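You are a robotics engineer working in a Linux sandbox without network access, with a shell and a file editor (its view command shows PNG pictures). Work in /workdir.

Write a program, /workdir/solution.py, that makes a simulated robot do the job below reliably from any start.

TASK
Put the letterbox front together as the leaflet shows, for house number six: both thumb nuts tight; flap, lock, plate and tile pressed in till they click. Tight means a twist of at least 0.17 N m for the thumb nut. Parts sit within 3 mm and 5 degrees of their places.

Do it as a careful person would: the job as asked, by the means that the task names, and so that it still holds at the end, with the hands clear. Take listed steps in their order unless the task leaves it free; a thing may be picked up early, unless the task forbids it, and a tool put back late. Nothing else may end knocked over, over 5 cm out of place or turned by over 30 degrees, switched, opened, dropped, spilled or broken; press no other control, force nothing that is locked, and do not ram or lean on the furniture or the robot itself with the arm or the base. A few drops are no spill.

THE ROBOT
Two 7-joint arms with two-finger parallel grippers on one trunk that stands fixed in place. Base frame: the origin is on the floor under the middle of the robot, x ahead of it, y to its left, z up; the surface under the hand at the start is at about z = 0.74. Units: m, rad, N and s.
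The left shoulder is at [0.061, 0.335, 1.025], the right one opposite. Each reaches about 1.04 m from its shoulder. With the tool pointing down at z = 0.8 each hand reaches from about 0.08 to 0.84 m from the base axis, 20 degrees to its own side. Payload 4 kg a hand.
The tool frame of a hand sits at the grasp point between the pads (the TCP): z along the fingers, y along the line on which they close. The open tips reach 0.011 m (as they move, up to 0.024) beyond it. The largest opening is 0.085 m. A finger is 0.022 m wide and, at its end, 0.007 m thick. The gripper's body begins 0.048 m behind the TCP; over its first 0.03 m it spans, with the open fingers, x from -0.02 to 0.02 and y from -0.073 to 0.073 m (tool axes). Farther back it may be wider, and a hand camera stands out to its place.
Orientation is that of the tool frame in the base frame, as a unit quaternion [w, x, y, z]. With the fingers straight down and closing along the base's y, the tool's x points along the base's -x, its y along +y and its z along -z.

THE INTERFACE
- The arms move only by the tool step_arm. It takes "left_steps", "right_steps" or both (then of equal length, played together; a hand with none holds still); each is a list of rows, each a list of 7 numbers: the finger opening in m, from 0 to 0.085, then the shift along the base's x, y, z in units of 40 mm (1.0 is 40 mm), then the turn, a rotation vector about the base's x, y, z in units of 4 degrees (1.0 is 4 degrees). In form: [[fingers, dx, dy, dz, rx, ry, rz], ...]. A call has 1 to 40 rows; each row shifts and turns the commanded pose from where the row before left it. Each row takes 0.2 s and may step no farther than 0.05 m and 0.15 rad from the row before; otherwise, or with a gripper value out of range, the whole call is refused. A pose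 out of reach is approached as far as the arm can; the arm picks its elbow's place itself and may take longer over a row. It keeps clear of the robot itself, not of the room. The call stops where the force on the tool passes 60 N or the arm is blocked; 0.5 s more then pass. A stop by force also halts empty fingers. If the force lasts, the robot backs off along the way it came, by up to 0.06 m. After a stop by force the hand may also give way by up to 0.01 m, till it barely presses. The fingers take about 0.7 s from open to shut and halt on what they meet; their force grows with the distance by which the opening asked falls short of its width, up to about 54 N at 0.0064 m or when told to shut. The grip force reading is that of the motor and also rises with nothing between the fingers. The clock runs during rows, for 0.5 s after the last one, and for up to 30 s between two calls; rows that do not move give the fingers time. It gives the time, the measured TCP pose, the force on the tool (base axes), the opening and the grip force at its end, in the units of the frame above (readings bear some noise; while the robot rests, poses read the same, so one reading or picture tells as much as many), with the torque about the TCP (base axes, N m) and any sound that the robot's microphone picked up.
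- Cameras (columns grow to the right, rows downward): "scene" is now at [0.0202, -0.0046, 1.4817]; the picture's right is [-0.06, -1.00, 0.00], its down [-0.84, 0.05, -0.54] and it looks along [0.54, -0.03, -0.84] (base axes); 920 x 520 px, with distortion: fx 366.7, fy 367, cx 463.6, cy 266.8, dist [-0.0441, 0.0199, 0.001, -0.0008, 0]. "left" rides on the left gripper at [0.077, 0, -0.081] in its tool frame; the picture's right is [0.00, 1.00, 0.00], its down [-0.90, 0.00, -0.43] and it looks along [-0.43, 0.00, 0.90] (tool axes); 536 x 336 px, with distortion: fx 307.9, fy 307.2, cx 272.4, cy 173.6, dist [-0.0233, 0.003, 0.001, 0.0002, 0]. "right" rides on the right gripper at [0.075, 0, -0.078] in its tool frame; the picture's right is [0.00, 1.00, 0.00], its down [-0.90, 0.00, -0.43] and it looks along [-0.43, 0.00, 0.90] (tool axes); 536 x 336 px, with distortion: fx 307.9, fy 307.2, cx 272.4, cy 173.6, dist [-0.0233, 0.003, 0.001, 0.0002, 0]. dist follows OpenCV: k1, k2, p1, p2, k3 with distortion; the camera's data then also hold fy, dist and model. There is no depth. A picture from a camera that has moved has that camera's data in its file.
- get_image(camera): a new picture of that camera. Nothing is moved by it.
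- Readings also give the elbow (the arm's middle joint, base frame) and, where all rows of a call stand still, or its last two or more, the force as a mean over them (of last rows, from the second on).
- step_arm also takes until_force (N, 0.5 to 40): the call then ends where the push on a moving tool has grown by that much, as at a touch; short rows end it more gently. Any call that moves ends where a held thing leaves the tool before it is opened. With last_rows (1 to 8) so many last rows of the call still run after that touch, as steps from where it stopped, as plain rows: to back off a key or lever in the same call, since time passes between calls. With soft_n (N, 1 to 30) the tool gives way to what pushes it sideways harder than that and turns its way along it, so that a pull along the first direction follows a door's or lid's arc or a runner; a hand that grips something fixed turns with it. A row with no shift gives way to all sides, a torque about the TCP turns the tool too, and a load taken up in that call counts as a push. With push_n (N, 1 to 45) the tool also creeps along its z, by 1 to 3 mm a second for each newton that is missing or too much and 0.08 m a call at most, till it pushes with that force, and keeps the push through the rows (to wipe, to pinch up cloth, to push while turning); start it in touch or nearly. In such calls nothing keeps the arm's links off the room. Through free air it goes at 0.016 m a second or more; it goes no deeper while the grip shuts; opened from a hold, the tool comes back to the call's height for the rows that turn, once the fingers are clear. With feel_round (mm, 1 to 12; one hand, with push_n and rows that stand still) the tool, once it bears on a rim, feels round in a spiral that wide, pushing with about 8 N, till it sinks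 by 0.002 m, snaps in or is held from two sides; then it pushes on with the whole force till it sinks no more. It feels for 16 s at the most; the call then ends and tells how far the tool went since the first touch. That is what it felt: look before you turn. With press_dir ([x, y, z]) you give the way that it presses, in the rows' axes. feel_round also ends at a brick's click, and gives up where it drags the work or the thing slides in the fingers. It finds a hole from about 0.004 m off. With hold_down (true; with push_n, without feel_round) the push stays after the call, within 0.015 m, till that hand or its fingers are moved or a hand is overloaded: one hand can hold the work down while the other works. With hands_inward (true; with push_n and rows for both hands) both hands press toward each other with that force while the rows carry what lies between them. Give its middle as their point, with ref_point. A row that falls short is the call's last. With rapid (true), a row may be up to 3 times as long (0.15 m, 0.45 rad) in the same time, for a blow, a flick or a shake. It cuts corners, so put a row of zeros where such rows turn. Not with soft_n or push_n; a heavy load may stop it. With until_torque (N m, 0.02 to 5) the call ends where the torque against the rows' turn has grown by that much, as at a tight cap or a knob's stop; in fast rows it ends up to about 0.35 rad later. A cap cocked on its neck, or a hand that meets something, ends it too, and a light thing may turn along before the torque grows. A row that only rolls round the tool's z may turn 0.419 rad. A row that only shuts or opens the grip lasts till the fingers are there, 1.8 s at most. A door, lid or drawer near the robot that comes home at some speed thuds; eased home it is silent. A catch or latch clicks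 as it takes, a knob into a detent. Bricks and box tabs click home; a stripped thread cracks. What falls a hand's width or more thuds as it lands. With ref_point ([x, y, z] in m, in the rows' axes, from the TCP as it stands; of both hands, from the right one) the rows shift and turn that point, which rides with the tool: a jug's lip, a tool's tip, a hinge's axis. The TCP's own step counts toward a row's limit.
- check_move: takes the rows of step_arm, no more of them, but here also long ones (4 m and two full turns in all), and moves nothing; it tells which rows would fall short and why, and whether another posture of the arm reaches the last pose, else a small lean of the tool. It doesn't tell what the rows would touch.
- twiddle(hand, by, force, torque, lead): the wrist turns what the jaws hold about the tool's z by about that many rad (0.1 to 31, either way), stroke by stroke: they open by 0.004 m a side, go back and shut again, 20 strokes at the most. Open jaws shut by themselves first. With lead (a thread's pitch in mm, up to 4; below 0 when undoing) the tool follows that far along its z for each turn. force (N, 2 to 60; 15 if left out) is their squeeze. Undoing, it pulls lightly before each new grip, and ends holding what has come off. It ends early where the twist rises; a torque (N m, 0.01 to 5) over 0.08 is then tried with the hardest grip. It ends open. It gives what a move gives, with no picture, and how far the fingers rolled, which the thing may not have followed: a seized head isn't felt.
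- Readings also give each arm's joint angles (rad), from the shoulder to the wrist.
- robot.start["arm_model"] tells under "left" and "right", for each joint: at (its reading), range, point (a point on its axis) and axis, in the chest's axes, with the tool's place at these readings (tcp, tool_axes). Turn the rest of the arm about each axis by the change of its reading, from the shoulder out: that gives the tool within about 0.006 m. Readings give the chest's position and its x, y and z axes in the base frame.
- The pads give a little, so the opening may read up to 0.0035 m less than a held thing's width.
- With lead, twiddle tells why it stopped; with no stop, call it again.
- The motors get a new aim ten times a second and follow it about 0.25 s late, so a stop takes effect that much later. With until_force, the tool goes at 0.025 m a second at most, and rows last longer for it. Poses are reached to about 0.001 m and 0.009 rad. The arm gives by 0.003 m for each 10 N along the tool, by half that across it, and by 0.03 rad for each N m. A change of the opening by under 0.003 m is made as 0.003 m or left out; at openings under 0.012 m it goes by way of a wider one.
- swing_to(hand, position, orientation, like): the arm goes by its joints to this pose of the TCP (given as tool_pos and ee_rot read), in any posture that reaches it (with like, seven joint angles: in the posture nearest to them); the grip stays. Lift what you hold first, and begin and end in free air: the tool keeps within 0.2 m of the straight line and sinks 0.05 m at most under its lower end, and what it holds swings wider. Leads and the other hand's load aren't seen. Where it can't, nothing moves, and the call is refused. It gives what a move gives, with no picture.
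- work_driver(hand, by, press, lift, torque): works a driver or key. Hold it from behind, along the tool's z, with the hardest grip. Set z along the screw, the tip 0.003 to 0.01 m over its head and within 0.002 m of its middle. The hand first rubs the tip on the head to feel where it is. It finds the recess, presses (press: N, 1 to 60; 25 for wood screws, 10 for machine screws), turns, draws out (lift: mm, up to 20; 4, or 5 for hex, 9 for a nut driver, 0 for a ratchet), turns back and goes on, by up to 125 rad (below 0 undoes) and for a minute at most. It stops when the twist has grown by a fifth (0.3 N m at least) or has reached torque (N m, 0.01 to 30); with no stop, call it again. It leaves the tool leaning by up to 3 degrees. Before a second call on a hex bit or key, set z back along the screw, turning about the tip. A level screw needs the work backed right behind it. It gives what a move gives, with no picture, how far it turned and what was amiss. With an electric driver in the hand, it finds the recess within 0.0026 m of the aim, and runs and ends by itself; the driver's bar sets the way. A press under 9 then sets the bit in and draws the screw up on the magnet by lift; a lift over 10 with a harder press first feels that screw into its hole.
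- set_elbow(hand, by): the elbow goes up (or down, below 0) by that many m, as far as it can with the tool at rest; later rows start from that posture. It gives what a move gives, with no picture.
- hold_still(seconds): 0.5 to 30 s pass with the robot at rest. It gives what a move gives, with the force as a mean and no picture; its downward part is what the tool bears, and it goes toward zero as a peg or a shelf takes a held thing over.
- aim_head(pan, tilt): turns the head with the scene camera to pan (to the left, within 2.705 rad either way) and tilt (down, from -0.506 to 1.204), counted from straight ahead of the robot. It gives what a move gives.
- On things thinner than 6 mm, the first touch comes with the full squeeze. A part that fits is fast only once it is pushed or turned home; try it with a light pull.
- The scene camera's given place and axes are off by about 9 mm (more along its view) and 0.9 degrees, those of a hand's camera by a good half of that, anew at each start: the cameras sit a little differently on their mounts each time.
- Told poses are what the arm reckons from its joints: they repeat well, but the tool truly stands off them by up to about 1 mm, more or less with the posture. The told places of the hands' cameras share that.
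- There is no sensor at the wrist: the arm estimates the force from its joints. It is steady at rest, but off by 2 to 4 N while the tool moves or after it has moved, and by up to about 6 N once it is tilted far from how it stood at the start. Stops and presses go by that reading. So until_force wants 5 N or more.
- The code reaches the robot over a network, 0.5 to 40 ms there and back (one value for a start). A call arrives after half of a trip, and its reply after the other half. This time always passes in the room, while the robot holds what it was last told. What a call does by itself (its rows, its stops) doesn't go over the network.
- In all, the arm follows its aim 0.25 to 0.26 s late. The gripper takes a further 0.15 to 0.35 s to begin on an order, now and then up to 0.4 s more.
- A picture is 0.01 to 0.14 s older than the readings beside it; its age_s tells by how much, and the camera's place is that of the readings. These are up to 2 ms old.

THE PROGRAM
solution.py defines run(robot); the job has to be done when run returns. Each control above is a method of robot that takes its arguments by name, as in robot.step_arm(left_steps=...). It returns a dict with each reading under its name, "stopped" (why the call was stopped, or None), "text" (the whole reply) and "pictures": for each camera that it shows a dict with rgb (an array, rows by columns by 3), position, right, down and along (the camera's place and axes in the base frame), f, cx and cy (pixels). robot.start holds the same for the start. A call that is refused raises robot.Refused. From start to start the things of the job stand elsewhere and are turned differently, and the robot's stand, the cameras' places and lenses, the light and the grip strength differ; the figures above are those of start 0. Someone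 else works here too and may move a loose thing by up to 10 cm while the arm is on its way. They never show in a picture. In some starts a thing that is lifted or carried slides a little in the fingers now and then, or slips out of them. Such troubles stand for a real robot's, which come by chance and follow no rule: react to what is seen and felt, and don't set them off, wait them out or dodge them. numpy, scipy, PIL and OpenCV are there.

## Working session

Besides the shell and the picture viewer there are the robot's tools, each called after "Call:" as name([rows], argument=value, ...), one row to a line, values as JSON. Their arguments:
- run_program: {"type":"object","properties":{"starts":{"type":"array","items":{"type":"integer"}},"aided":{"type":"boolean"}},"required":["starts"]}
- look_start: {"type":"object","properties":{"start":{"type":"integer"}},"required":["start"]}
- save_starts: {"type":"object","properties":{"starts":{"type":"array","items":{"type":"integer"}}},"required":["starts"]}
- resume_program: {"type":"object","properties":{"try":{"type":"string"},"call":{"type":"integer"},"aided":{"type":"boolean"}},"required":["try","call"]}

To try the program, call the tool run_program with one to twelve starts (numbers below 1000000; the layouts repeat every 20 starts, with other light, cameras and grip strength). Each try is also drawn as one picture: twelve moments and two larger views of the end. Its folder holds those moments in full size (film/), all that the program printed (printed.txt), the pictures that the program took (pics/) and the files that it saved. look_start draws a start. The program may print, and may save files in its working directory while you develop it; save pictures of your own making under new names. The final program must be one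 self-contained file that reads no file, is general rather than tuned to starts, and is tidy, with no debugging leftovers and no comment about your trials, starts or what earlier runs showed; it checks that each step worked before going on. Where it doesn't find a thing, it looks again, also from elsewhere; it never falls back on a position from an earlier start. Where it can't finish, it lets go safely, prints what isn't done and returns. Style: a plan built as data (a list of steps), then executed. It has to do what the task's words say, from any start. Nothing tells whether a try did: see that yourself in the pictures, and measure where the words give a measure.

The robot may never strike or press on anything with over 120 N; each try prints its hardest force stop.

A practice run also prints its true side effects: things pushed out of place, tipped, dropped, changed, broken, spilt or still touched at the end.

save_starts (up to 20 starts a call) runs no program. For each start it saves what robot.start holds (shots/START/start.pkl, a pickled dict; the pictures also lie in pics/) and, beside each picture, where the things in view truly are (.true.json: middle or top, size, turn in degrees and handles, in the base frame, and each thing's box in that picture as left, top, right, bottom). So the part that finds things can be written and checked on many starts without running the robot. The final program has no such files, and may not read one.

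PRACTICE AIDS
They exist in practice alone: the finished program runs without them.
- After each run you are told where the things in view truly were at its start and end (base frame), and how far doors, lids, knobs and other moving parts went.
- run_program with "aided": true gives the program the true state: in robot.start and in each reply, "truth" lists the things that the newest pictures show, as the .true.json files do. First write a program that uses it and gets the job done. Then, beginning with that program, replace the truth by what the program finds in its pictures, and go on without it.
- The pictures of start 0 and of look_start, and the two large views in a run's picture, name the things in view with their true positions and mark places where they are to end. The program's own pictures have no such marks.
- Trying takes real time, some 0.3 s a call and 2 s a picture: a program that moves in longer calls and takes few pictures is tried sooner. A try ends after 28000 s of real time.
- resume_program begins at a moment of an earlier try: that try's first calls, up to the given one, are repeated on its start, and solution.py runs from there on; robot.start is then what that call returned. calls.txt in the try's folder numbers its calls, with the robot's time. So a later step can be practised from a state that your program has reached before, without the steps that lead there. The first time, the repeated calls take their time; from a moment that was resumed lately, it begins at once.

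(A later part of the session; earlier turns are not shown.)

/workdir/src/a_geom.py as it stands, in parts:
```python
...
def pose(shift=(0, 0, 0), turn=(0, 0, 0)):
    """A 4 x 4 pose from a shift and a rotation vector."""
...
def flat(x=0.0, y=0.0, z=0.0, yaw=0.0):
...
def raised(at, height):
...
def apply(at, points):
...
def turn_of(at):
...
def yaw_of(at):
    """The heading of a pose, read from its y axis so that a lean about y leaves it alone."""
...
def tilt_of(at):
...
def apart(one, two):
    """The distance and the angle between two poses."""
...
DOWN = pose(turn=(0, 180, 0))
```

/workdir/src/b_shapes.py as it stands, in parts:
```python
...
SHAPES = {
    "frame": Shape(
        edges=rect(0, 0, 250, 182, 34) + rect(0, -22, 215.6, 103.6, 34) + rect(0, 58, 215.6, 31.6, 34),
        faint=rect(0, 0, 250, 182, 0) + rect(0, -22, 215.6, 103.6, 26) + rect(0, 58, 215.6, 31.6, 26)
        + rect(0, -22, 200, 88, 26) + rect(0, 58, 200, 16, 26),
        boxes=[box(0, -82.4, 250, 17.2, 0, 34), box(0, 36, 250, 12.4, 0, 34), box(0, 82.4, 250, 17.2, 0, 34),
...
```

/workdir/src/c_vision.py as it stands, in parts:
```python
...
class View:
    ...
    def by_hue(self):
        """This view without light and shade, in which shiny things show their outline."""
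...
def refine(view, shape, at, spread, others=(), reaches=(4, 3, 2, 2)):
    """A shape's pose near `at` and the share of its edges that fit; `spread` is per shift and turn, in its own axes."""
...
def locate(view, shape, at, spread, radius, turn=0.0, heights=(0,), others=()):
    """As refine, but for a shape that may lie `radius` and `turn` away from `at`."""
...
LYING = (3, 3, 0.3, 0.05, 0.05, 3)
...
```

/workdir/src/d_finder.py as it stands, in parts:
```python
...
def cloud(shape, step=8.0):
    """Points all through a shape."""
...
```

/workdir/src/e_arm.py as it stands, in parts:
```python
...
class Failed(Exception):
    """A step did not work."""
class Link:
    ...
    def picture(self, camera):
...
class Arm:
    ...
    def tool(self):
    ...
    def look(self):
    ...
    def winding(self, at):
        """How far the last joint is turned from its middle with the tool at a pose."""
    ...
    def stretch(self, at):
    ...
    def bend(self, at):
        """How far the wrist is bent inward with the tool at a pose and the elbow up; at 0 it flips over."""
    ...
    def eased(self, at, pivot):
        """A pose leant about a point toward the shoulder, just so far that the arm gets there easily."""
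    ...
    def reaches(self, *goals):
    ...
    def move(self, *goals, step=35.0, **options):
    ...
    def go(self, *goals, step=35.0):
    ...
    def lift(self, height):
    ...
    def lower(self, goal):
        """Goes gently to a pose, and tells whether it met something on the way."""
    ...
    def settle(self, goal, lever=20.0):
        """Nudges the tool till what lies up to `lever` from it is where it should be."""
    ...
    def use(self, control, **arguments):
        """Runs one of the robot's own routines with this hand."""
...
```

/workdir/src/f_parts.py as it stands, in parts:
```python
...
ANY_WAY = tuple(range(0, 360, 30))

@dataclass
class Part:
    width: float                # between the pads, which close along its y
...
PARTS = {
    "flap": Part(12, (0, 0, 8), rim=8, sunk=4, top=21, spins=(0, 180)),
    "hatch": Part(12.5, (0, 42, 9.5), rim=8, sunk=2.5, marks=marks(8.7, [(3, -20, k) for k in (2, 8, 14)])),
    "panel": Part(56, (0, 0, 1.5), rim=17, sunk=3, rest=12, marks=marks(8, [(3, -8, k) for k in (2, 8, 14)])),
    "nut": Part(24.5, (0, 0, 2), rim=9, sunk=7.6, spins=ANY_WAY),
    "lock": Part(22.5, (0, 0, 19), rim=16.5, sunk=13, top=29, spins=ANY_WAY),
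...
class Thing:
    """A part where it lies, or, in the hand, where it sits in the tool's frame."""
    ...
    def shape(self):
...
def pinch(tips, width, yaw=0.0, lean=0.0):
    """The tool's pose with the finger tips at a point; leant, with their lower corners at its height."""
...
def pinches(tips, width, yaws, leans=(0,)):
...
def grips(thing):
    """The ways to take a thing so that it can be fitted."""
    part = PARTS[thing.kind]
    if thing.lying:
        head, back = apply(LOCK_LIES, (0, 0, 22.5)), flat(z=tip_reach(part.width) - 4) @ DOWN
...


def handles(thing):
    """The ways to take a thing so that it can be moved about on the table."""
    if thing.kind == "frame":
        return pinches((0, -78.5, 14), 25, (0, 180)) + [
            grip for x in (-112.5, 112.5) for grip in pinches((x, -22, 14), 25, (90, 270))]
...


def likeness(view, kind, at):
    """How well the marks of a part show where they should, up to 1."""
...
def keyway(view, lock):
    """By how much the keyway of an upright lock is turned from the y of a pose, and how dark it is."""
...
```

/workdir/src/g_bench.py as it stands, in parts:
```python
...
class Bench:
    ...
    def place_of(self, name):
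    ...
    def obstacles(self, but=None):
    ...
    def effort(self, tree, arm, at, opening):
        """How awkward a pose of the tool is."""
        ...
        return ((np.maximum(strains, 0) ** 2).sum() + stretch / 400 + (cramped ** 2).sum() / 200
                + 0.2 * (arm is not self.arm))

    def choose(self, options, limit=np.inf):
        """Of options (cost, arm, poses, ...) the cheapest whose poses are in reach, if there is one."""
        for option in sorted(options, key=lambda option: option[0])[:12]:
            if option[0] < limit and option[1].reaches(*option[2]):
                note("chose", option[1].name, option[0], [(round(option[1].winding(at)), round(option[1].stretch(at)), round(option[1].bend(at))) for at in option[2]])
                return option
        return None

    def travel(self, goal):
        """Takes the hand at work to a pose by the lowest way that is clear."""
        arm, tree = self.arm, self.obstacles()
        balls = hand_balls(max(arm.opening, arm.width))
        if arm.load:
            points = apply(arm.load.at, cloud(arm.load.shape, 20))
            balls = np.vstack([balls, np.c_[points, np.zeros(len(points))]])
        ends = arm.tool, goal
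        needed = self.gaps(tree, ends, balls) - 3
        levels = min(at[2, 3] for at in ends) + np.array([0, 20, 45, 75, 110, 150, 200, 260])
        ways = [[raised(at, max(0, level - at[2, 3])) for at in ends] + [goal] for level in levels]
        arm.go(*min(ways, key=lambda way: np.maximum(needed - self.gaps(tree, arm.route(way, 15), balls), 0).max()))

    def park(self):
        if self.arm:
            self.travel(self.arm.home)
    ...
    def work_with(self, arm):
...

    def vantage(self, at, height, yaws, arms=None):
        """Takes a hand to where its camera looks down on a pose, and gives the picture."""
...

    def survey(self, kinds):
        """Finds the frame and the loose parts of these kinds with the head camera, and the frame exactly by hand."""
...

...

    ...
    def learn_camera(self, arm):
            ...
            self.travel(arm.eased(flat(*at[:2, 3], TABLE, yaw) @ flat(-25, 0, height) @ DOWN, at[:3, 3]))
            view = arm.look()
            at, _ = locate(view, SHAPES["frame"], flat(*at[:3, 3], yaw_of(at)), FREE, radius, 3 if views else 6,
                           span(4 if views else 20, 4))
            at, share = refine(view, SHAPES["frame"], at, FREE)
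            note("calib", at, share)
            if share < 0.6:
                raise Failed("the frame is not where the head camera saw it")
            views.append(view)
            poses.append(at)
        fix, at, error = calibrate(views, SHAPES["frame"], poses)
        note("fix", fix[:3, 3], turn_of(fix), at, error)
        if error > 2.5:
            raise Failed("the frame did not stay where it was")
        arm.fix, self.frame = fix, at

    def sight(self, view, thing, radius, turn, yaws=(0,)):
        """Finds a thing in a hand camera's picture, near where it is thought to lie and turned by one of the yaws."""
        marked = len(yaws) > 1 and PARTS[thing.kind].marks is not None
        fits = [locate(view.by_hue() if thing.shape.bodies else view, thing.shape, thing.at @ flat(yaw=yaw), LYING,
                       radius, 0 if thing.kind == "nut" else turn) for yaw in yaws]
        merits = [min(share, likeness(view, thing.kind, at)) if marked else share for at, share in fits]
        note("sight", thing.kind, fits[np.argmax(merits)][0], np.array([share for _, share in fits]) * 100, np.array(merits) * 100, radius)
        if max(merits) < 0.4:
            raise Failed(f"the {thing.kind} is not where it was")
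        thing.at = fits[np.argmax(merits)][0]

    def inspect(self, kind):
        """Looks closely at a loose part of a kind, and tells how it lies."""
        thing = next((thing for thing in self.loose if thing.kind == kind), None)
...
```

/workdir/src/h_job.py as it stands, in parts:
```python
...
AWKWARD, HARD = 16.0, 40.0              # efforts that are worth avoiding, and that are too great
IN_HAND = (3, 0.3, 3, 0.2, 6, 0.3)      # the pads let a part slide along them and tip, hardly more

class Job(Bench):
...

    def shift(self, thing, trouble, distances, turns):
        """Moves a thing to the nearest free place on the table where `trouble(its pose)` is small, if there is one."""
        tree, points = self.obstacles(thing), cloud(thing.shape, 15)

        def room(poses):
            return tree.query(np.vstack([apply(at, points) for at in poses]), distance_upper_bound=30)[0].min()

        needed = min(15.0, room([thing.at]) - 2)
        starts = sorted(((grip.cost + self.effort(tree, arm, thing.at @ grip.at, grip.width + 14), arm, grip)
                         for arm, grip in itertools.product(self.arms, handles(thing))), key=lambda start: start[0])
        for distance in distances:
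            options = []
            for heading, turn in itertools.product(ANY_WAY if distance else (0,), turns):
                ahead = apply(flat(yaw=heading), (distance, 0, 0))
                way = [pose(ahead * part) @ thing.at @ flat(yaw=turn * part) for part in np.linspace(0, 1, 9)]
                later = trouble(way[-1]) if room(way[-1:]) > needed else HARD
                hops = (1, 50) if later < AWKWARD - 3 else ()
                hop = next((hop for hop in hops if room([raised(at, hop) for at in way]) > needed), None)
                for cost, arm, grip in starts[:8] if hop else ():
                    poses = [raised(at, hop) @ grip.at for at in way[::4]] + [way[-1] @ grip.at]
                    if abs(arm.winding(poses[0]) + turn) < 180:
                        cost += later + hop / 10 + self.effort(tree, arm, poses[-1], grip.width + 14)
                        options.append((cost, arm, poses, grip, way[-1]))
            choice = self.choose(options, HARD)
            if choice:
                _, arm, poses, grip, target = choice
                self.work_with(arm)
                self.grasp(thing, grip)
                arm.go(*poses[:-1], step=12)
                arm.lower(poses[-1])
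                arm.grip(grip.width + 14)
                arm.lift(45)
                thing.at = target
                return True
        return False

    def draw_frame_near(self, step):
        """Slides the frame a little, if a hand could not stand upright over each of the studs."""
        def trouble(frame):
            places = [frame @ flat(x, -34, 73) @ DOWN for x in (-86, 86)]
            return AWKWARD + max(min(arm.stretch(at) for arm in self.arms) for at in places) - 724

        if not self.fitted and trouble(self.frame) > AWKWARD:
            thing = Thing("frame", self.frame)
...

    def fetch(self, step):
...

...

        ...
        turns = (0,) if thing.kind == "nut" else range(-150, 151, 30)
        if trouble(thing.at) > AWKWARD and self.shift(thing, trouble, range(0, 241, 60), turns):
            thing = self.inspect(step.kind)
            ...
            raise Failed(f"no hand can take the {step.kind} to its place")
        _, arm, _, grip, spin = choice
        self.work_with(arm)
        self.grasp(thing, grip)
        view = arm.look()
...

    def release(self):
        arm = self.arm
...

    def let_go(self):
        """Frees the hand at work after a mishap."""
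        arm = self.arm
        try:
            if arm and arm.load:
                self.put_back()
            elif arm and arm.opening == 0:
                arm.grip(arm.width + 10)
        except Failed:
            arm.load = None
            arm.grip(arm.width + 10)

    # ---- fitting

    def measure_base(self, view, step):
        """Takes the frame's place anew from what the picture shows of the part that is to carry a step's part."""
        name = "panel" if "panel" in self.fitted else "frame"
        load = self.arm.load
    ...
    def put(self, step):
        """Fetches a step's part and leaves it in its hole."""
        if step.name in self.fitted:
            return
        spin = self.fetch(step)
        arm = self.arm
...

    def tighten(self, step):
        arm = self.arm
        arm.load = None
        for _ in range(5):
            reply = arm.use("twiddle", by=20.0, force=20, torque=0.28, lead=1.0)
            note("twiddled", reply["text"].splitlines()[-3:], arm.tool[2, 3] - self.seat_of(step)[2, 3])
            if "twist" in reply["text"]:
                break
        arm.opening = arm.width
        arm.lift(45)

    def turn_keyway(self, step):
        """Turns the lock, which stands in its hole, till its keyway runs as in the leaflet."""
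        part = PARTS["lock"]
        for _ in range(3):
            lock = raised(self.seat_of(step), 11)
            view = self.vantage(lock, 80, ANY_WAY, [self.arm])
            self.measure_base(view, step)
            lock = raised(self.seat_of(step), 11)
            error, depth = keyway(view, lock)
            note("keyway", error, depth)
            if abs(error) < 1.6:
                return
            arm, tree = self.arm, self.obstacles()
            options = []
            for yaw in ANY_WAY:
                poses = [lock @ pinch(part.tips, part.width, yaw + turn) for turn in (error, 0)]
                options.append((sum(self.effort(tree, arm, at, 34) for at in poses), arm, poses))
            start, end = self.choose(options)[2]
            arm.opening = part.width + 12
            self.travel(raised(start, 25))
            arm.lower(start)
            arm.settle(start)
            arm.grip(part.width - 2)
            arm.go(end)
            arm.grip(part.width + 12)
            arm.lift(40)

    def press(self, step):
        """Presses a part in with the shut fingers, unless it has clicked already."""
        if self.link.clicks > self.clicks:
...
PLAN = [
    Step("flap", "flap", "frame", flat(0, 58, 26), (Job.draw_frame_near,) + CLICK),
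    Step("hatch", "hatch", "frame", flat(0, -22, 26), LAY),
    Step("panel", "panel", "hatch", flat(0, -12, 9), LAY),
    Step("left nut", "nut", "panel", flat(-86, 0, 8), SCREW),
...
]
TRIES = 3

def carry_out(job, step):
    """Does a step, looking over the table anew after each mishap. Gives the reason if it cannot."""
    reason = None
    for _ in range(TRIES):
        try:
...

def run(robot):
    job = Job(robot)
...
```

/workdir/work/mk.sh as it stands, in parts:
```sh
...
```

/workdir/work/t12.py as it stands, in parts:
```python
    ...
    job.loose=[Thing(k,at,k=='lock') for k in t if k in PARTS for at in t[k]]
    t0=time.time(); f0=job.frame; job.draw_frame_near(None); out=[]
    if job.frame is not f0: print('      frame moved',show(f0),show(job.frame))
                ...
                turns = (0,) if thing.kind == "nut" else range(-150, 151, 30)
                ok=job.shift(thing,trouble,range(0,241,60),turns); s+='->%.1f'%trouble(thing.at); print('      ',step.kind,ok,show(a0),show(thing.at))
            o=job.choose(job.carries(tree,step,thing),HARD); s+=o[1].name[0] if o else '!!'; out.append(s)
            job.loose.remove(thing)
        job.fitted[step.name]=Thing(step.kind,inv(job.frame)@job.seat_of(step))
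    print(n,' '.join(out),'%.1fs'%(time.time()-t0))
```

View /workdir/work/a.png

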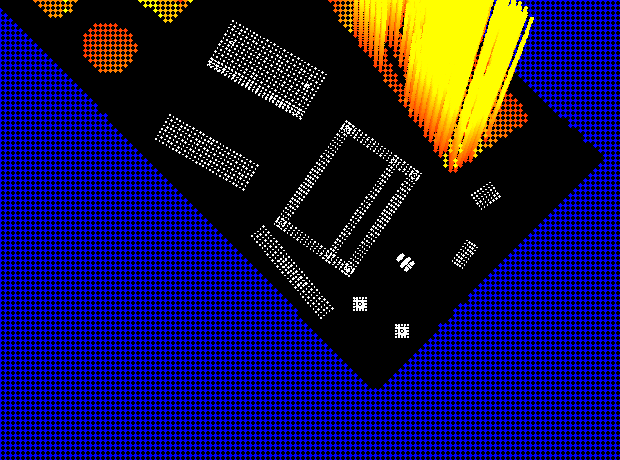

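```bash
cd /workdir && grep -c check runs/017_start46/calls.txt; grep "check" runs/017_start46/log.txt | cut -c1-260 | head -5; sed -n 26,34p runs/017_start46/calls.txt; sed -n 68,73p runs/017_start46/calls.txt; cat >> work/t16.py <<'EOF'
job.loose=job.loose
th=Thing('frame',job.frame); tree=job.obstacles(th); pts=cloud(th.shape,15)
def room(poses): return tree.query(np.vstack([apply(at, pts) for at in poses]), distance_upper_bound=30)[0].min()
print('room',room([th.at]))
def trouble(frame):
    places = [frame @ flat(x, -34, 73) @ DOWN for x in (-86, 86)]
    return AWKWARD + max(min(arm.stretch(at) for arm in job.arms) for at in places) - 724
job.frame=th.at=flat(660.3,-30.6,740,146)
for h in range(150,271,30):
    at=pose(apply(flat(yaw=h),(40,0,0)))@th.at; print(h,room([at]),trouble(at))
job.loose=[t for t in job.loose if t.kind!='flap']
thing=job.loose[0]; thing.at=flat(904.3,141.8,740,-117.2); tree=job.obstacles(thing); step=PLAN[1]; pts=cloud(thing.shape,15)
for d in (60,120,180,240):
  for h in range(120,241,30):
    row=[]
    for turn in (-120,-90,-60,-30,0,30,60):
        at=pose(apply(flat(yaw=h),(d,0,0)))@thing.at@flat(yaw=turn)
        c=min((o[0] for o in job.carries(tree,step,Thing('hatch',at))),default=99)
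        row.append('%3.0f/%4.1f'%(min(99,room([at])),c))
    print(d,h,*row)
EOF
python3 work/t16.py
```

```text
11
  [25] check right hand would fall short: row 3 (row 3: the arm would meet the other arm; short by 0.101 m and 0.017 rad; no clear posture reaches the last pose from here; it does with the tool turned by [0.262, -
  [32] check right hand would fall short: row 4, 5, 6, 7, 8 (row 4: the arm would meet the other arm; short by 0.15 m and 0.524 rad; another posture of the arm reaches the last pose)
26 72.7 s check_move
27 74.0 s step_arm
28 74.1 s get_image
29 74.5 s check_move
30 76.8 s step_arm
31 76.9 s get_image
32 77.0 s check_move
33 77.0 s check_move
34 84.2 s step_arm
68 117.5 s check_move
69 121.2 s step_arm
70 121.3 s get_image
71 127.2 s step_arm
72 128.6 s swing_to
73 129.7 s aim_head
room 20.354213573621745
150 4.800622181690878 20.773852112798522
180 16.646762273963322 7.779466428117644
210 19.70739353970424 4.987792673799049
240 11.708384472228099 13.258710482191873
270 2.454554382356874 30.071333094077772
60 120  11/18.7  20/15.6  12/25.1  99/99.0  99/99.0  28/99.0  11/99.0
60 150   5/12.7  12/11.2   5/18.1  27/99.0  99/99.0  20/99.0   5/99.0
60 180  11/12.1  20/11.2  12/18.7  99/99.0  99/99.0  28/99.0  11/106.7
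60 210  99/16.0  99/15.2  30/27.4  16/99.0  22/99.0  18/99.0  99/99.0
60 240  99/28.1  99/27.4  24/99.0  10/99.0  16/99.0  15/99.0  99/99.0
120 120   2/10.1   1/ 9.4   2/11.0   4/26.2  23/99.0   3/99.0   2/102.2
120 150   1/ 8.1   1/ 8.2   2/ 9.4   3/13.8   6/40.3   3/99.0   1/48.5
120 180   1/ 8.0   2/ 8.1   4/ 9.4   4/15.5   9/99.0   3/63.8   2/44.4
120 210   2/10.1  12/11.6   2/13.5   1/33.3   1/99.0   2/99.0   3/62.7
120 240   8/25.0   6/29.7   1/37.2   1/99.0   0/99.0   2/99.0   8/99.0
180 120   1/18.4   1/ 8.8   1/ 9.3   1/11.6   3/33.4   4/99.0   2/55.0
180 150   1/21.5   2/19.2   2/10.8   2/ 8.8   3/12.6   1/19.7   1/19.7
180 180   1/ 8.0   4/ 8.5   2/ 7.9   1/ 8.3   0/14.6   1/16.7   1/13.9
180 210   0/19.8   0/18.7   1/23.5   1/23.7   2/23.2   1/54.8   0/38.7
180 240   1/30.6   0/38.4   1/23.3   1/25.2   1/99.0   1/99.0   1/99.0
240 120   1/21.3   1/21.7   1/20.2   1/16.4   2/21.9   4/39.8   3/33.6
240 150   1/ 9.6   2/18.4   1/21.3   1/21.2   1/22.0   2/21.9   1/23.4
240 180   1/17.8   1/17.7   1/16.4   1/ 8.0   1/ 8.1   1/ 8.6   1/15.8
240 210   1/ 6.8   1/ 7.0   1/ 8.1   0/ 9.5   1/21.6   0/36.3   1/28.8
240 240   1/27.5   1/28.3   2/16.4   0/18.1   0/25.2   1/99.0   1/99.0
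```

```bash
cd /workdir && cat > work/ed.py <<'EOF'
def sub(f,a,b,n=1):
    f='/workdir/'+f; s=open(f).read(); assert s.count(a)>=1,(f,a); assert n==0 or s.count(a)==n,(f,a,s.count(a)); open(f,'w').write(s.replace(a,b))
def between(f,a,b,new):
    f='/workdir/'+f; s=open(f).read(); i=s.index(a); j=len(s) if b is None else s.index(b,i); open(f,'w').write(s[:i]+new+s[j:])
EOF
cat > work/t17.py <<'EOF'
# in-hand shift as measured against the truth
exec(open('/workdir/work/dev.py').read())
import re
NAME={'flap':'slot flap','hatch':'letterbox hatch','panel':'face panel','nut':'thumb nut','lock':'lock barrel','plate':'mail plate','tile':'number tile'}
def true_in_hand(v,kind):
    c=[(norm(np.array(x['centre'])*1000-v.tool[:3,3]),x) for x in v.truth if x['name']==NAME[kind]]
    if not c: return np.full(3,np.nan),0
    x=min(c,key=lambda k:k[0])[1]; return apply(inv(v.tool),np.array(x['centre'])*1000),x['tilt']
def follow(view,shape,seen,spread,hue):
    tone=view.by_hue() if hue else view
    at=view.tool@seen
    fits=[refine(tone,shape,raised(at,-d),spread) for d in (0,2,4,6,9)]
    f,share=max(fits,key=lambda r:r[1]-0.02*apart(r[0],at)[0])
    return inv(view.tool)@f,share
if __name__=='__main__':
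  for run in sys.argv[2:]:
    L=open(glob.glob(f'/workdir/runs/{run}*/log.txt')[0]).read(); first=None
    for n,what,kind in re.findall(r'\[(\d+)\] picture \w+\n# (gripped|held) (\w+)',L):
        if not re.match(sys.argv[1],kind): continue
        v=load(run,int(n)); tr,tilt=true_in_hand(v,kind)
        if what=='gripped': g=v; t0=tr; first=None; continue
        name,at=v.state['load']; shape=SHAPES[name]; out=[]
        variants=[((1,.3,3,.2,.5,.3),bool(shape.bodies))]+([((1,.3,3,.2,.5,.3),False)] if shape.bodies else [((3,.3,3,.2,6,.3),False)])
        if first is None: first=[follow(g,shape,at,s,h)[0] for s,h in variants]
        for (s,h),f in zip(variants,first):
            seen,share=follow(v,shape,f,s,h); d=seen[:3,3]-f[:3,3]
            out.append('%5.1f %5.1f %5.1f t%5.1f s%.2f'%(*d,turn_of(seen@inv(f))[1],share))
        print(run[-7:],n,kind,'true',' '.join('%5.1f'%k for k in tr-t0),tilt,'|',' | '.join(out))
EOF
python3 work/t17.py . 017_start30 017_start41 017_start46
```

```text
start30 53 flap true   0.2  -0.1  -0.4 0 |   0.7  -0.0  -0.7 t  0.1 s0.97 |   1.0  -0.0  -0.2 t  1.0 s0.97
start30 55 flap true   0.1   0.3  -0.8 0 |   0.4   0.1  -0.6 t  0.2 s0.92 |   0.7   0.1  -0.1 t  1.0 s0.94
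start30 57 flap true   0.7   0.3  -0.1 0 |   0.3   0.1  -0.1 t -0.1 s0.92 |   0.2   0.1  -0.1 t -0.1 s0.92
start30 89 hatch true   0.1  -0.2  -0.4 0 |   0.1   0.2  -0.3 t  0.1 s0.96 |   0.2   0.2  -0.3 t  0.1 s0.98
start30 91 hatch true  -0.5  -0.7   2.5 0 |   0.1   0.3   3.5 t -0.1 s0.94 |   0.2   0.3   3.5 t -0.2 s0.94
start30 93 hatch true  -0.0   0.1   3.0 0 |   0.4   0.1   2.7 t  0.0 s0.99 |   0.5   0.1   2.7 t  0.0 s0.99
start30 101 hatch true  -0.2  -0.4   3.1 1 |  -0.1   0.3   4.2 t -0.1 s0.94 |   0.0   0.3   4.1 t -0.2 s0.94
start30 103 hatch true  -0.5  -0.6   3.2 1 |   0.4  -0.1   3.1 t  0.1 s0.98 |   0.5  -0.1   3.1 t  0.2 s0.98
start30 128 panel true  -0.7  -0.3  -0.0 0 |  -0.3   0.1   0.4 t  0.2 s0.83 |  -0.3   0.1   0.6 t  0.5 s0.84
start30 157 panel true  -0.2  -0.6   0.0 0 |  -0.4   0.1   0.0 t -0.0 s0.79 |  -0.4   0.1   0.0 t -0.1 s0.79
start30 159 panel true   0.2  -0.6   0.4 1 |  -0.5   0.0   0.1 t -0.1 s0.87 |  -0.5   0.1   0.1 t -0.2 s0.86
start30 161 panel true  -0.0  -0.6  -0.2 0 |  -0.6  -0.1   0.0 t -0.1 s0.83 |  -0.6  -0.1   0.0 t -0.2 s0.81
start30 186 nut true  -0.1   0.0   0.0 0 |   0.0  -0.1   0.5 t -0.0 s0.44 |   0.0  -0.2   0.2 t -0.0 s0.71
start30 188 nut true  -0.1   0.8   0.4 1 |  -0.0   0.6   0.5 t -0.0 s0.42 |   0.1   0.4   0.3 t -0.0 s0.73
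start30 190 nut true  -0.1   0.7   0.7 0 |   0.0   0.3   1.2 t -0.0 s0.28 |   0.1   0.4   0.5 t -0.0 s0.88
start30 213 nut true  -0.4   0.6  -0.3 0 |  -0.1   0.1  -0.4 t -0.1 s0.41 |  -0.4   0.3   0.3 t -0.1 s0.71
start30 215 nut true   0.2  -0.2   0.4 1 |  -0.4   0.3   0.3 t  0.0 s0.53 |  -0.4   0.3   0.5 t  0.1 s0.62
start30 240 nut true  -0.9   0.8  -0.6 0 |   0.2   0.1  -0.2 t -0.1 s0.71 |   0.1   0.1  -0.0 t -0.1 s0.71
start30 242 nut true  -0.4  -0.1  -0.4 0 |  -0.2   0.1  -0.5 t  0.0 s0.38 |   0.3   0.0  -0.8 t -0.1 s0.68
start30 244 nut true  -0.2   0.5  -0.8 0 |  -0.2   0.0  -0.0 t -0.0 s0.20 |  -0.2   0.0   0.1 t  0.1 s0.56
start30 269 lock true   0.0  -0.5   0.9 77 |   0.1  -0.0   0.6 t -0.0 s0.53 |   0.1  -0.1   0.1 t  0.0 s0.70
start30 271 lock true  -0.4   0.4   0.8 1 |  -0.9  -0.1   0.5 t  0.0 s0.71 |  -1.0  -0.2  -0.1 t  0.0 s0.73
start30 273 lock true  -0.7   0.5   0.4 0 |  -0.8   0.0   0.4 t  0.0 s0.67 |  -1.5  -0.0   0.7 t  0.0 s0.89
start41 42 flap true   0.2  -0.7   0.7 0 |  -0.1  -0.3   0.2 t  0.4 s0.96 |  -0.2  -0.3  -0.1 t -0.0 s0.97
start41 44 flap true   0.3   0.4  -0.0 0 |   0.5  -0.1   0.4 t -0.0 s0.90 |  -0.4  -0.1   0.1 t -0.1 s0.91
start41 46 flap true   0.4   0.1   1.0 0 |  -0.0  -0.0   0.8 t  0.4 s0.91 |   0.0  -0.0   0.2 t -0.1 s0.92
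start41 76 hatch true   0.8  -0.3  -0.4 0 |  -0.1  -0.1  -0.2 t -0.1 s1.00 |  -0.1  -0.1  -0.2 t -0.1 s1.00
start41 78 hatch true   0.0  -1.1  -0.0 0 |   1.0   0.0  -0.4 t  0.4 s0.78 |   1.2   0.0  -0.4 t  0.4 s0.78
start41 80 hatch true   0.3  -0.3  -0.2 0 |   0.5  -0.4   0.5 t  0.2 s0.98 |   0.6  -0.4   0.6 t  0.2 s0.98
start41 104 panel true  -0.1  -0.5  -0.3 0 |   0.2  -0.4   0.3 t  0.1 s0.80 |   0.1  -0.3   0.6 t  0.2 s0.81
start41 106 panel true  -0.6   1.1  -0.8 0 |  -0.2   0.6  -0.7 t -0.1 s0.62 |   0.5   0.6  -0.5 t -1.0 s0.60
start41 108 panel true  -0.2   0.7  -0.2 0 |  -0.8   0.8  -0.3 t  0.0 s0.68 |  -0.9   0.7  -0.4 t -0.2 s0.73
start41 147 nut true   0.2   0.1   0.1 0 |   0.1  -0.1  -0.8 t -0.0 s0.49 |  -0.0  -0.0  -0.3 t  0.0 s0.60
start41 149 nut true  -0.2   0.6   0.3 0 |   0.1  -0.0  -0.7 t -0.0 s0.35 |   0.0  -0.0  -0.3 t -0.0 s0.54
start41 151 nut true  -0.0   0.2  -0.3 0 |   0.4  -0.3  -0.8 t  0.0 s0.54 |   0.2  -0.2  -0.4 t  0.0 s0.60
start41 177 nut true  -0.9  -0.3  -0.1 0 |   0.1  -0.1  -0.1 t -0.0 s0.46 |   0.0   0.0  -0.4 t -0.1 s0.72
start41 179 nut true  -0.6  -0.2   0.5 1 |   0.2  -0.0  -0.5 t -0.1 s0.40 |  -0.0   0.0  -0.1 t -0.0 s0.75
start41 181 nut true   0.0  -0.4  -0.0 0 |   0.1  -0.0  -0.5 t -0.1 s0.60 |  -0.2   0.1  -0.1 t  0.0 s0.75
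start41 221 lock true   0.5   0.5   0.2 77 |   1.1   0.1  -1.1 t  0.0 s0.70 |   0.5   0.3   0.3 t -0.0 s0.78
start41 223 lock true   0.1   0.3   0.1 2 |  -0.0   0.1  -0.9 t  0.0 s0.54 |   0.3   0.2  -0.8 t  0.0 s0.63
start41 225 lock true  -0.0  -0.3   0.0 1 |  -0.6  -0.1  -0.5 t  0.0 s0.67 |  -0.8   0.1   0.3 t  0.0 s0.93
start41 275 plate true  -0.6   0.1   0.7 0 |  -0.5   0.2   0.1 t -0.0 s0.79 |   0.4   0.1  -0.9 t  0.7 s0.78
start41 277 plate true  -0.5  -1.0   0.0 0 |  -0.7  -0.1   0.6 t  0.3 s0.98 |  -0.6  -0.1   0.6 t  0.6 s0.83
start41 279 plate true   0.0  -0.8   0.6 0 |  -0.8   0.1   0.7 t  0.4 s0.95 |   0.4  -0.1  -0.5 t  1.5 s0.97
start41 326 tile true   0.1   0.2   0.6 0 |  -0.7  -0.0   0.7 t  0.2 s0.84 |  -0.6  -0.0   0.7 t  0.3 s0.84
start41 328 tile true  -0.5  -0.0   0.9 0 |   0.2  -0.4   0.1 t -0.3 s0.66 |  -1.7   0.2   1.9 t -2.0 s0.78
start41 330 tile true  -0.7   0.2   0.2 0 |  -0.0   0.0  -0.0 t -0.2 s0.64 |  -2.3  -0.1   2.2 t -2.0 s0.80
start46 44 flap true  -0.1   0.3  -0.4 0 |   0.5  -0.2  -0.5 t  0.1 s0.94 |   0.9  -0.2   0.2 t  1.1 s0.92
start46 46 flap true   0.7   0.7  -0.8 4 |   0.3   0.3  -2.1 t  0.1 s0.95 |   0.5   0.3  -1.5 t  0.9 s0.96
start46 48 flap true   0.4   0.9   0.3 0 |   1.0   0.1  -3.2 t  0.1 s0.95 |   1.3   0.1  -2.6 t  1.1 s0.96
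```

```bash
cd /workdir && python3 - <<'EOF'
exec(open('work/ed.py').read())
between('src/g_bench.py','    def choose(','    def travel(','''    def choose(self, options, limit=np.inf):
        """Of options (cost, arm, poses, ...) the cheapest whose poses are in reach, if any; its arm is then at work."""
        for option in sorted(options, key=lambda option: option[0])[:8]:
            cost, arm, poses = option[:3]
            if cost < limit:
                self.work_with(arm)
                if arm.reaches(*poses):
                    note("chose", arm.name, cost, [(round(arm.winding(at)), round(arm.stretch(at)), round(arm.bend(at))) for at in poses])
                    return option
        return None

    def nearest(self, ways, opening):
        """Of several ways, each a list of the tool's poses, the easiest for either hand, which is then at work."""
        tree = self.obstacles()
        choice = self.choose([(sum(self.effort(tree, arm, at, opening) + tilt_of(at @ DOWN) / 10 for at in way)
                               + abs(arm.winding(way[0]) - arm.winding(arm.tool)) / 360, arm, way)
                              for arm in self.arms for way in ways(arm)])
        if not choice:
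            raise Failed("no hand can get there")
        self.arm.opening = opening
        return choice[2]

''')
between('src/g_bench.py','    def vantage(','    def survey(','''    def vantage(self, at, height, yaws):
        """Takes a hand to where its camera looks down on a pose, and gives the picture."""
        goals = [flat(*at[:3, 3], yaw_of(at) + yaw) @ flat(-35, 0, height) @ DOWN for yaw in yaws]
        self.travel(*self.nearest(lambda arm: [[arm.eased(goal, at[:3, 3])] for goal in goals], 85.0))
        return self.arm.look()

''')
sub('src/g_bench.py','+ 0.2 * (arm is not self.arm))','+ 0.6 * (arm is not self.arm))')
between('src/f_parts.py','''        return pinches((0, -78.5, 14)''','    if thing.lying:','''        return pinches((0, 20, 36), PARTS["hatch"].width, (0, 180), (0, -15, 15))
''')
between('src/h_job.py','    def shift(','    def draw_frame_near(','''    def shift(self, thing, trouble, distances, turns):
        """Moves a thing to a near, free place on the table at which `trouble(its pose)` is less, if there is one."""
        tree, points = self.obstacles(thing), cloud(thing.shape, 15)

        def room(poses):
            return tree.query(np.vstack([apply(at, points) for at in poses]), distance_upper_bound=30)[0].min()

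        needed, now = min(11.0, room([thing.at]) - 2), trouble(thing.at)
        starts = sorted(((grip.cost + self.effort(tree, arm, thing.at @ grip.at, grip.width + 14), arm, grip)
                         for arm, grip in itertools.product(self.arms, handles(thing))), key=lambda start: start[0])
        options, least = [], now
        for distance in distances:
            for heading, turn in itertools.product(ANY_WAY if distance else (0,), turns):
                ahead = apply(flat(yaw=heading), (distance, 0, 0))
                way = [pose(ahead * part) @ thing.at @ flat(yaw=turn * part) for part in np.linspace(0, 1, 9)]
                later = trouble(way[-1]) if room(way[-1:]) > needed else now
                hops = (1, 50) if later < now - 4 else ()
                hop = next((hop for hop in hops if room([raised(at, hop) for at in way]) > needed), None)
                for cost, arm, grip in starts[:8] if hop else ():
                    poses = [raised(at, hop) @ grip.at for at in way[::4]] + [way[-1] @ grip.at]
                    if abs(arm.winding(poses[0]) + turn) < 180:
                        cost += later + hop / 10 + distance / 50 + self.effort(tree, arm, poses[-1], grip.width + 14)
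                        options.append((cost, arm, poses, grip, way[-1]))
                        least = min(least, later)
            if least < AWKWARD - 4:
                break
        choice = self.choose(options, 2 * HARD)
        if choice:
            _, arm, poses, grip, target = choice
            self.grasp(thing, grip)
            arm.go(*poses[:-1], step=12)
            arm.lower(poses[-1])
            arm.grip(grip.width + 14)
            arm.lift(45)
            thing.at = target
        return bool(choice)

''')
sub('src/h_job.py','''            return AWKWARD + max(min(arm.stretch(at) for arm in self.arms) for at in places) - 724

        if not self.fitted and trouble(self.frame) > AWKWARD:''','''            return max(0, max(min(arm.stretch(at) for arm in self.arms) for at in places) - 705)

        if trouble(self.frame) > AWKWARD:''')
sub('src/h_job.py','range(0, 241, 60), turns','(0, 40, 80, 130, 200), turns')
sub('src/h_job.py','''        _, arm, _, grip, spin = choice
        self.work_with(arm)
''','''        _, arm, _, grip, spin = choice
''')
between('src/h_job.py','''        view = arm.look()
        view = view.by_hue() if thing.shape.bodies else view
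        if thing.lying''','    def release(','''        view = arm.look()
        if thing.lying:
            thing.at = flat(*thing.at[:3, 3], yaw_of(view.tool @ inv(grip.at)))
        at, share = refine(view, thing.shape, thing.at, LYING[:5] + (0.1,) if thing.shape.bodies else LYING)
        note("gripped", thing.kind, at, share, "offset", inv(view.tool @ inv(grip.at)) @ at)
        self.loose.remove(thing)
        arm.load = Thing(thing.kind, inv(view.tool) @ at, thing.lying)
        self.origin, self.seen = at, inv(view.tool) @ refine(view, thing.shape, at, IN_HAND)[0]
        arm.lift(30)
        return spin

    def check_load(self):
        """Looks at what the hand holds, follows it if it has slid, and gives the picture."""
        arm, load = self.arm, self.arm.load
        if abs(arm.width - PARTS[load.kind].width) > 3:
            raise Failed(f"the {load.kind} slipped out of the fingers")
        view = arm.look()
        before = view.tool @ self.seen
        at, share = max((refine(view, load.shape, raised(before, -drop), IN_HAND) for drop in (0, 2, 4, 6, 9, 12)),
                        key=lambda result: result[1] - 0.02 * apart(result[0], before)[0])
        note("held", load.kind, inv(before) @ at, share)
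        if share > 0.45 and apart(at, before)[0] > 1.6:
            slid = inv(view.tool) @ at @ inv(self.seen)
            load.at, self.seen = slid @ load.at, slid @ self.seen
            note("SLID", slid[:3, 3])
        return view

''')
sub('src/h_job.py','IN_HAND = (3, 0.3, 3, 0.2, 6, 0.3)      # the pads let a part slide along them and tip, hardly more','IN_HAND = (1, 0.3, 3, 0.2, 0.5, 0.3)    # the pads let a part slide along them, hardly more')
between('src/h_job.py','    def let_go(','    # ---- fitting','''    def let_go(self):
        """Frees the hand at work after a mishap."""
        arm = self.arm
        try:
            if arm and arm.load and arm.width > PARTS[arm.load.kind].width - 3:
                self.put_back()
        except Failed:
            pass
        if arm and arm.opening == 0:
            note("letting go", arm.tool, arm.load and arm.tool @ arm.load.at)
            arm.load = None
            arm.grip(arm.width + 10)
            arm.move(raised(arm.tool, 70))
            arm.look()

''')
between('src/h_job.py','    def tighten(','@dataclass\nclass Step','''    def tighten(self, step):
        """Runs the nut down its stud till it is tight."""
        part = PARTS["nut"]
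        if not self.arm.load:
            self.measure_base(self.vantage(self.seat_of(step), 110, ANY_WAY), step)
            nut = raised(self.seat_of(step), 4)
            goal, = self.nearest(lambda arm: [[nut @ grip.at] for grip in grips(Thing("nut", nut))], part.width + 12)
            self.travel(raised(goal, 30))
            self.arm.lower(goal)
            self.arm.settle(goal)
        arm, tight = self.arm, False
        arm.load = None
        for _ in range(5):
            reply = arm.use("twiddle", by=20.0, force=20, torque=0.28, lead=1.0)
            note("twiddled", [l[:60] for l in reply["text"].splitlines() if l.startswith(("stopped", "fingers"))], arm.tool[2, 3] - self.seat_of(step)[2, 3])
            tight = "rose to the torque" in reply["text"]
            if "stopped:" in reply["text"]:
                break
        arm.grip(part.width + 12)
        arm.lift(45)
        if not tight:
            raise Failed(f"the {step.name} did not get tight")

    def turn_keyway(self, step):
        """Turns the lock, which stands in its hole, till its keyway runs as in the leaflet."""
        part = PARTS["lock"]
        for _ in range(4):
            view = self.vantage(raised(self.seat_of(step), 8), 80, ANY_WAY)
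            self.measure_base(view, step)
            lock = raised(self.seat_of(step), 9)
            error, depth = keyway(view, lock)
            note("keyway", error, depth)
            if abs(error) < 1.6:
                return
            start, end = self.nearest(lambda arm: [[lock @ pinch(part.tips, part.width, yaw + turn) for turn in (error, 0)]
                                                   for yaw in ANY_WAY], part.width + 12)
            arm = self.arm
            self.travel(raised(start, 25))
            arm.lower(start)
            arm.settle(start)
            arm.grip(part.width - 2)
            arm.go(end)
            arm.grip(part.width + 12)
            arm.lift(40)

    def press(self, step):
        """Presses a part in with the shut fingers, unless it has clicked already."""
        if self.link.clicks > self.clicks:
            return
        part = PARTS[step.kind]
        top = self.seat_of(step) @ flat(z=part.top)
        goal, = self.nearest(lambda arm: [[arm.eased(top @ pinch((0, 0, 0), 0, yaw), top[:3, 3])] for yaw in ANY_WAY], 0.0)
        arm = self.arm
        self.travel(raised(goal, part.sunk + 12))
        arm.settle(raised(goal, part.sunk + 8))
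        arm.lower(raised(goal, -4))
        clicked = self.push(self.clicks)
        arm.lift(40)
        if not clicked:
            raise Failed(f"the {step.kind} did not click")

    def confirm(self, step):
        """Looks whether a step's part sits in its place."""
        long = step.base != "panel"
        view = self.vantage(self.seat_of(step), 150 if long else 110, (0, 180) if long else ANY_WAY)
        self.measure_base(view, step)
        seat, thing = self.seat_of(step), self.fitted[step.name]
        others = [(other.shape, self.place_of(key)) for key, other in self.fitted.items() if other is not thing]
        at, share = locate(view, thing.shape, seat, LYING, 4, 0, others=others)
        note("confirm", step.name, inv(seat) @ at, share, likeness(view, step.kind, at) if PARTS[step.kind].marks is not None else None)
        if step.kind == "panel":
            thing.at = inv(self.frame) @ flat(*at[:2, 3], seat[2, 3], yaw_of(at))


''')
sub('src/h_job.py','name = "panel" if "panel" in self.fitted else "frame"','name = "panel" if step.base == "panel" else "frame"')
sub('src/h_job.py','(Job.draw_frame_near,) + CLICK','CLICK')
sub('src/h_job.py','flat(0, -12, 9), LAY)','flat(0, -12, 9), LAY + (Job.draw_frame_near,))')
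between('src/h_job.py','    reason = None\n','def run(','''    reason, done = None, 0
    for _ in range(TRIES):
        try:
            if reason or job.frame is None:
                job.survey([other.kind for other in PLAN if other.name not in job.fitted])
            for action in step.actions[done if step.name in job.fitted else 0:]:
                action(job, step)
                done = step.actions.index(action) + 1
            return None
        except Failed as failure:
            reason = str(failure)
            note("FAILED", step.name, reason)
            job.let_go()
    return reason


''')
sub('src/h_job.py','''        if step.name in self.fitted:
            return
''','')
sub('src/h_job.py','TRIES = 3','TRIES = 4')
EOF
sed -i 's/job.frame; job.draw_frame_near(None); out=\[\]/job.frame; out=[]/; s/range(0,241,60)/(0,40,80,130,200)/' work/t12.py
sed -i 's/^        job.fitted\[step.name\]=Thing(step.kind,inv(job.frame)@job.seat_of(step))/&\n        if step.name=="panel": job.draw_frame_near(step); print("      frame moved",show(f0),show(job.frame)) if job.frame is not f0 else 0/' work/t12.py
python3 work/t12.py; bash work/mk.sh
```

```text
0 flap 8.9r hatch 7.4l panel 7.3l nut 5.2l nut 5.5r lock 4.2r plate 9.2r tile 7.6r 0.3s
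      slide by right grip [-7.79  0.   28.9   0.   -0.   -0.  ] 22.5
       lock True [ 637. -223.  740.    0.    0.  151.] [ 637. -223.  740.    0.    0.  -59.]
1 flap 9.5r hatch 8.4l panel 8.2l nut 5.3l nut 6.0r lock 19.3->4.7r plate 10.5r tile 7.5r 0.4s
2 flap 8.7r hatch 7.3l panel 7.0l nut 4.6l nut 5.2l lock 6.4r plate 9.3r tile 7.0r 0.3s
      slide by right grip [-7.79  0.   28.9   0.   -0.   -0.  ] 22.5
       lock True [ 601. -170.  740.    0.    0. -160.] [ 601. -170.  740.    0.    0.  110.]
3 flap 9.2r hatch 8.3l panel 7.4l nut 5.3l nut 5.7r lock 40.0->5.1r plate 8.1r tile 8.0r 0.4s
4 flap 8.9l hatch 6.3l panel 6.9l nut 4.7l nut 5.3l lock 3.9l plate 8.2l tile 13.2l 0.3s
5 flap 8.6l hatch 5.8l panel 8.4l nut 4.6l nut 4.9l lock 4.3l plate 9.7l tile 8.4r 0.4s
      slide by left grip [ 92.05 -22.48  36.46   0.    30.   -60.  ] 5
       hatch True [ 905.  142.  740.    0.    0. -118.] [835.72 102.   740.     0.     0.   152.  ]
      slide by right grip [ 0.   20.   60.23  0.   -0.   -0.  ] 12.5
      frame moved [661. -31. 740.   0.   0. 145.] [626.36 -51.   740.     0.     0.   145.  ]
6 flap 9.7r hatch 40.0->11.9l panel 9.9l nut 7.6r nut 4.6r lock 15.9l plate 10.2r tile 8.0r 1.2s
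7 flap 10.0r hatch 7.7l panel 8.6l nut 4.4l nut 4.9l lock 6.1r plate 7.7r tile 7.6r 0.3s
8 flap 9.5l hatch 6.3l panel 8.7l nut 5.8r nut 6.2l lock 8.4r plate 7.9r tile 7.2r 0.2s
      slide by left grip [-7.79  0.   28.9   0.   -0.   -0.  ] 22.5
       lock True [ 339. -249.  740.    0.    0.   56.] [ 339. -249.  740.    0.    0. -154.]
9 flap 8.6l hatch 6.2l panel 7.4l nut 4.9l nut 4.5l lock 34.3->4.0l plate 7.6l tile 7.1l 0.4s
10 flap 8.8r hatch 7.3l panel 7.1l nut 5.8r nut 4.4r lock 5.4l plate 8.5l tile 8.0r 0.3s
11 flap 9.6r hatch 6.6l panel 10.0l nut 4.4l nut 4.9l lock 4.6r plate 7.5r tile 8.6r 0.3s
      slide by right grip [-7.79  0.   28.9   0.   -0.   -0.  ] 22.5
       lock True [ 647. -125.  740.    0.    0.  180.] [ 647. -125.  740.    0.    0.  -90.]
12 flap 9.2l hatch 6.3l panel 7.0l nut 5.2l nut 4.9l lock 40.0->5.8l plate 9.0l tile 8.7r 0.4s
      slide by left grip [-7.79  0.   28.9   0.   -0.   -0.  ] 22.5
       lock True [ 461. -152.  740.    0.    0.   73.] [ 461. -152.  740.    0.    0. -137.]
13 flap 8.5l hatch 5.8l panel 10.4r nut 4.4r nut 6.0l lock 24.3->5.7l plate 8.1l tile 7.2l 0.4s
14 flap 9.1r hatch 7.6l panel 7.2l nut 5.0l nut 5.5r lock 3.6r plate 14.6r tile 7.2r 0.3s
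15 flap 9.0r hatch 7.1l panel 8.8r nut 5.6l nut 5.2r lock 9.3l plate 8.6l tile 7.9r 0.3s
16 flap 9.2l hatch 6.6l panel 7.5l nut 5.1l nut 4.9l lock 5.8r plate 7.9r tile 7.6r 0.3s
17 flap 9.0r hatch 6.7l panel 8.4l nut 5.5l nut 7.8r lock 5.4l plate 8.9l tile 8.9l 0.3s
18 flap 9.0l hatch 6.3l panel 7.5l nut 4.9l nut 4.9l lock 12.1r plate 10.8r tile 7.6r 0.2s
19 flap 9.0l hatch 5.7l panel 8.8l nut 4.0l nut 4.6l lock 5.1r plate 8.1r tile 8.6l 0.3s
```

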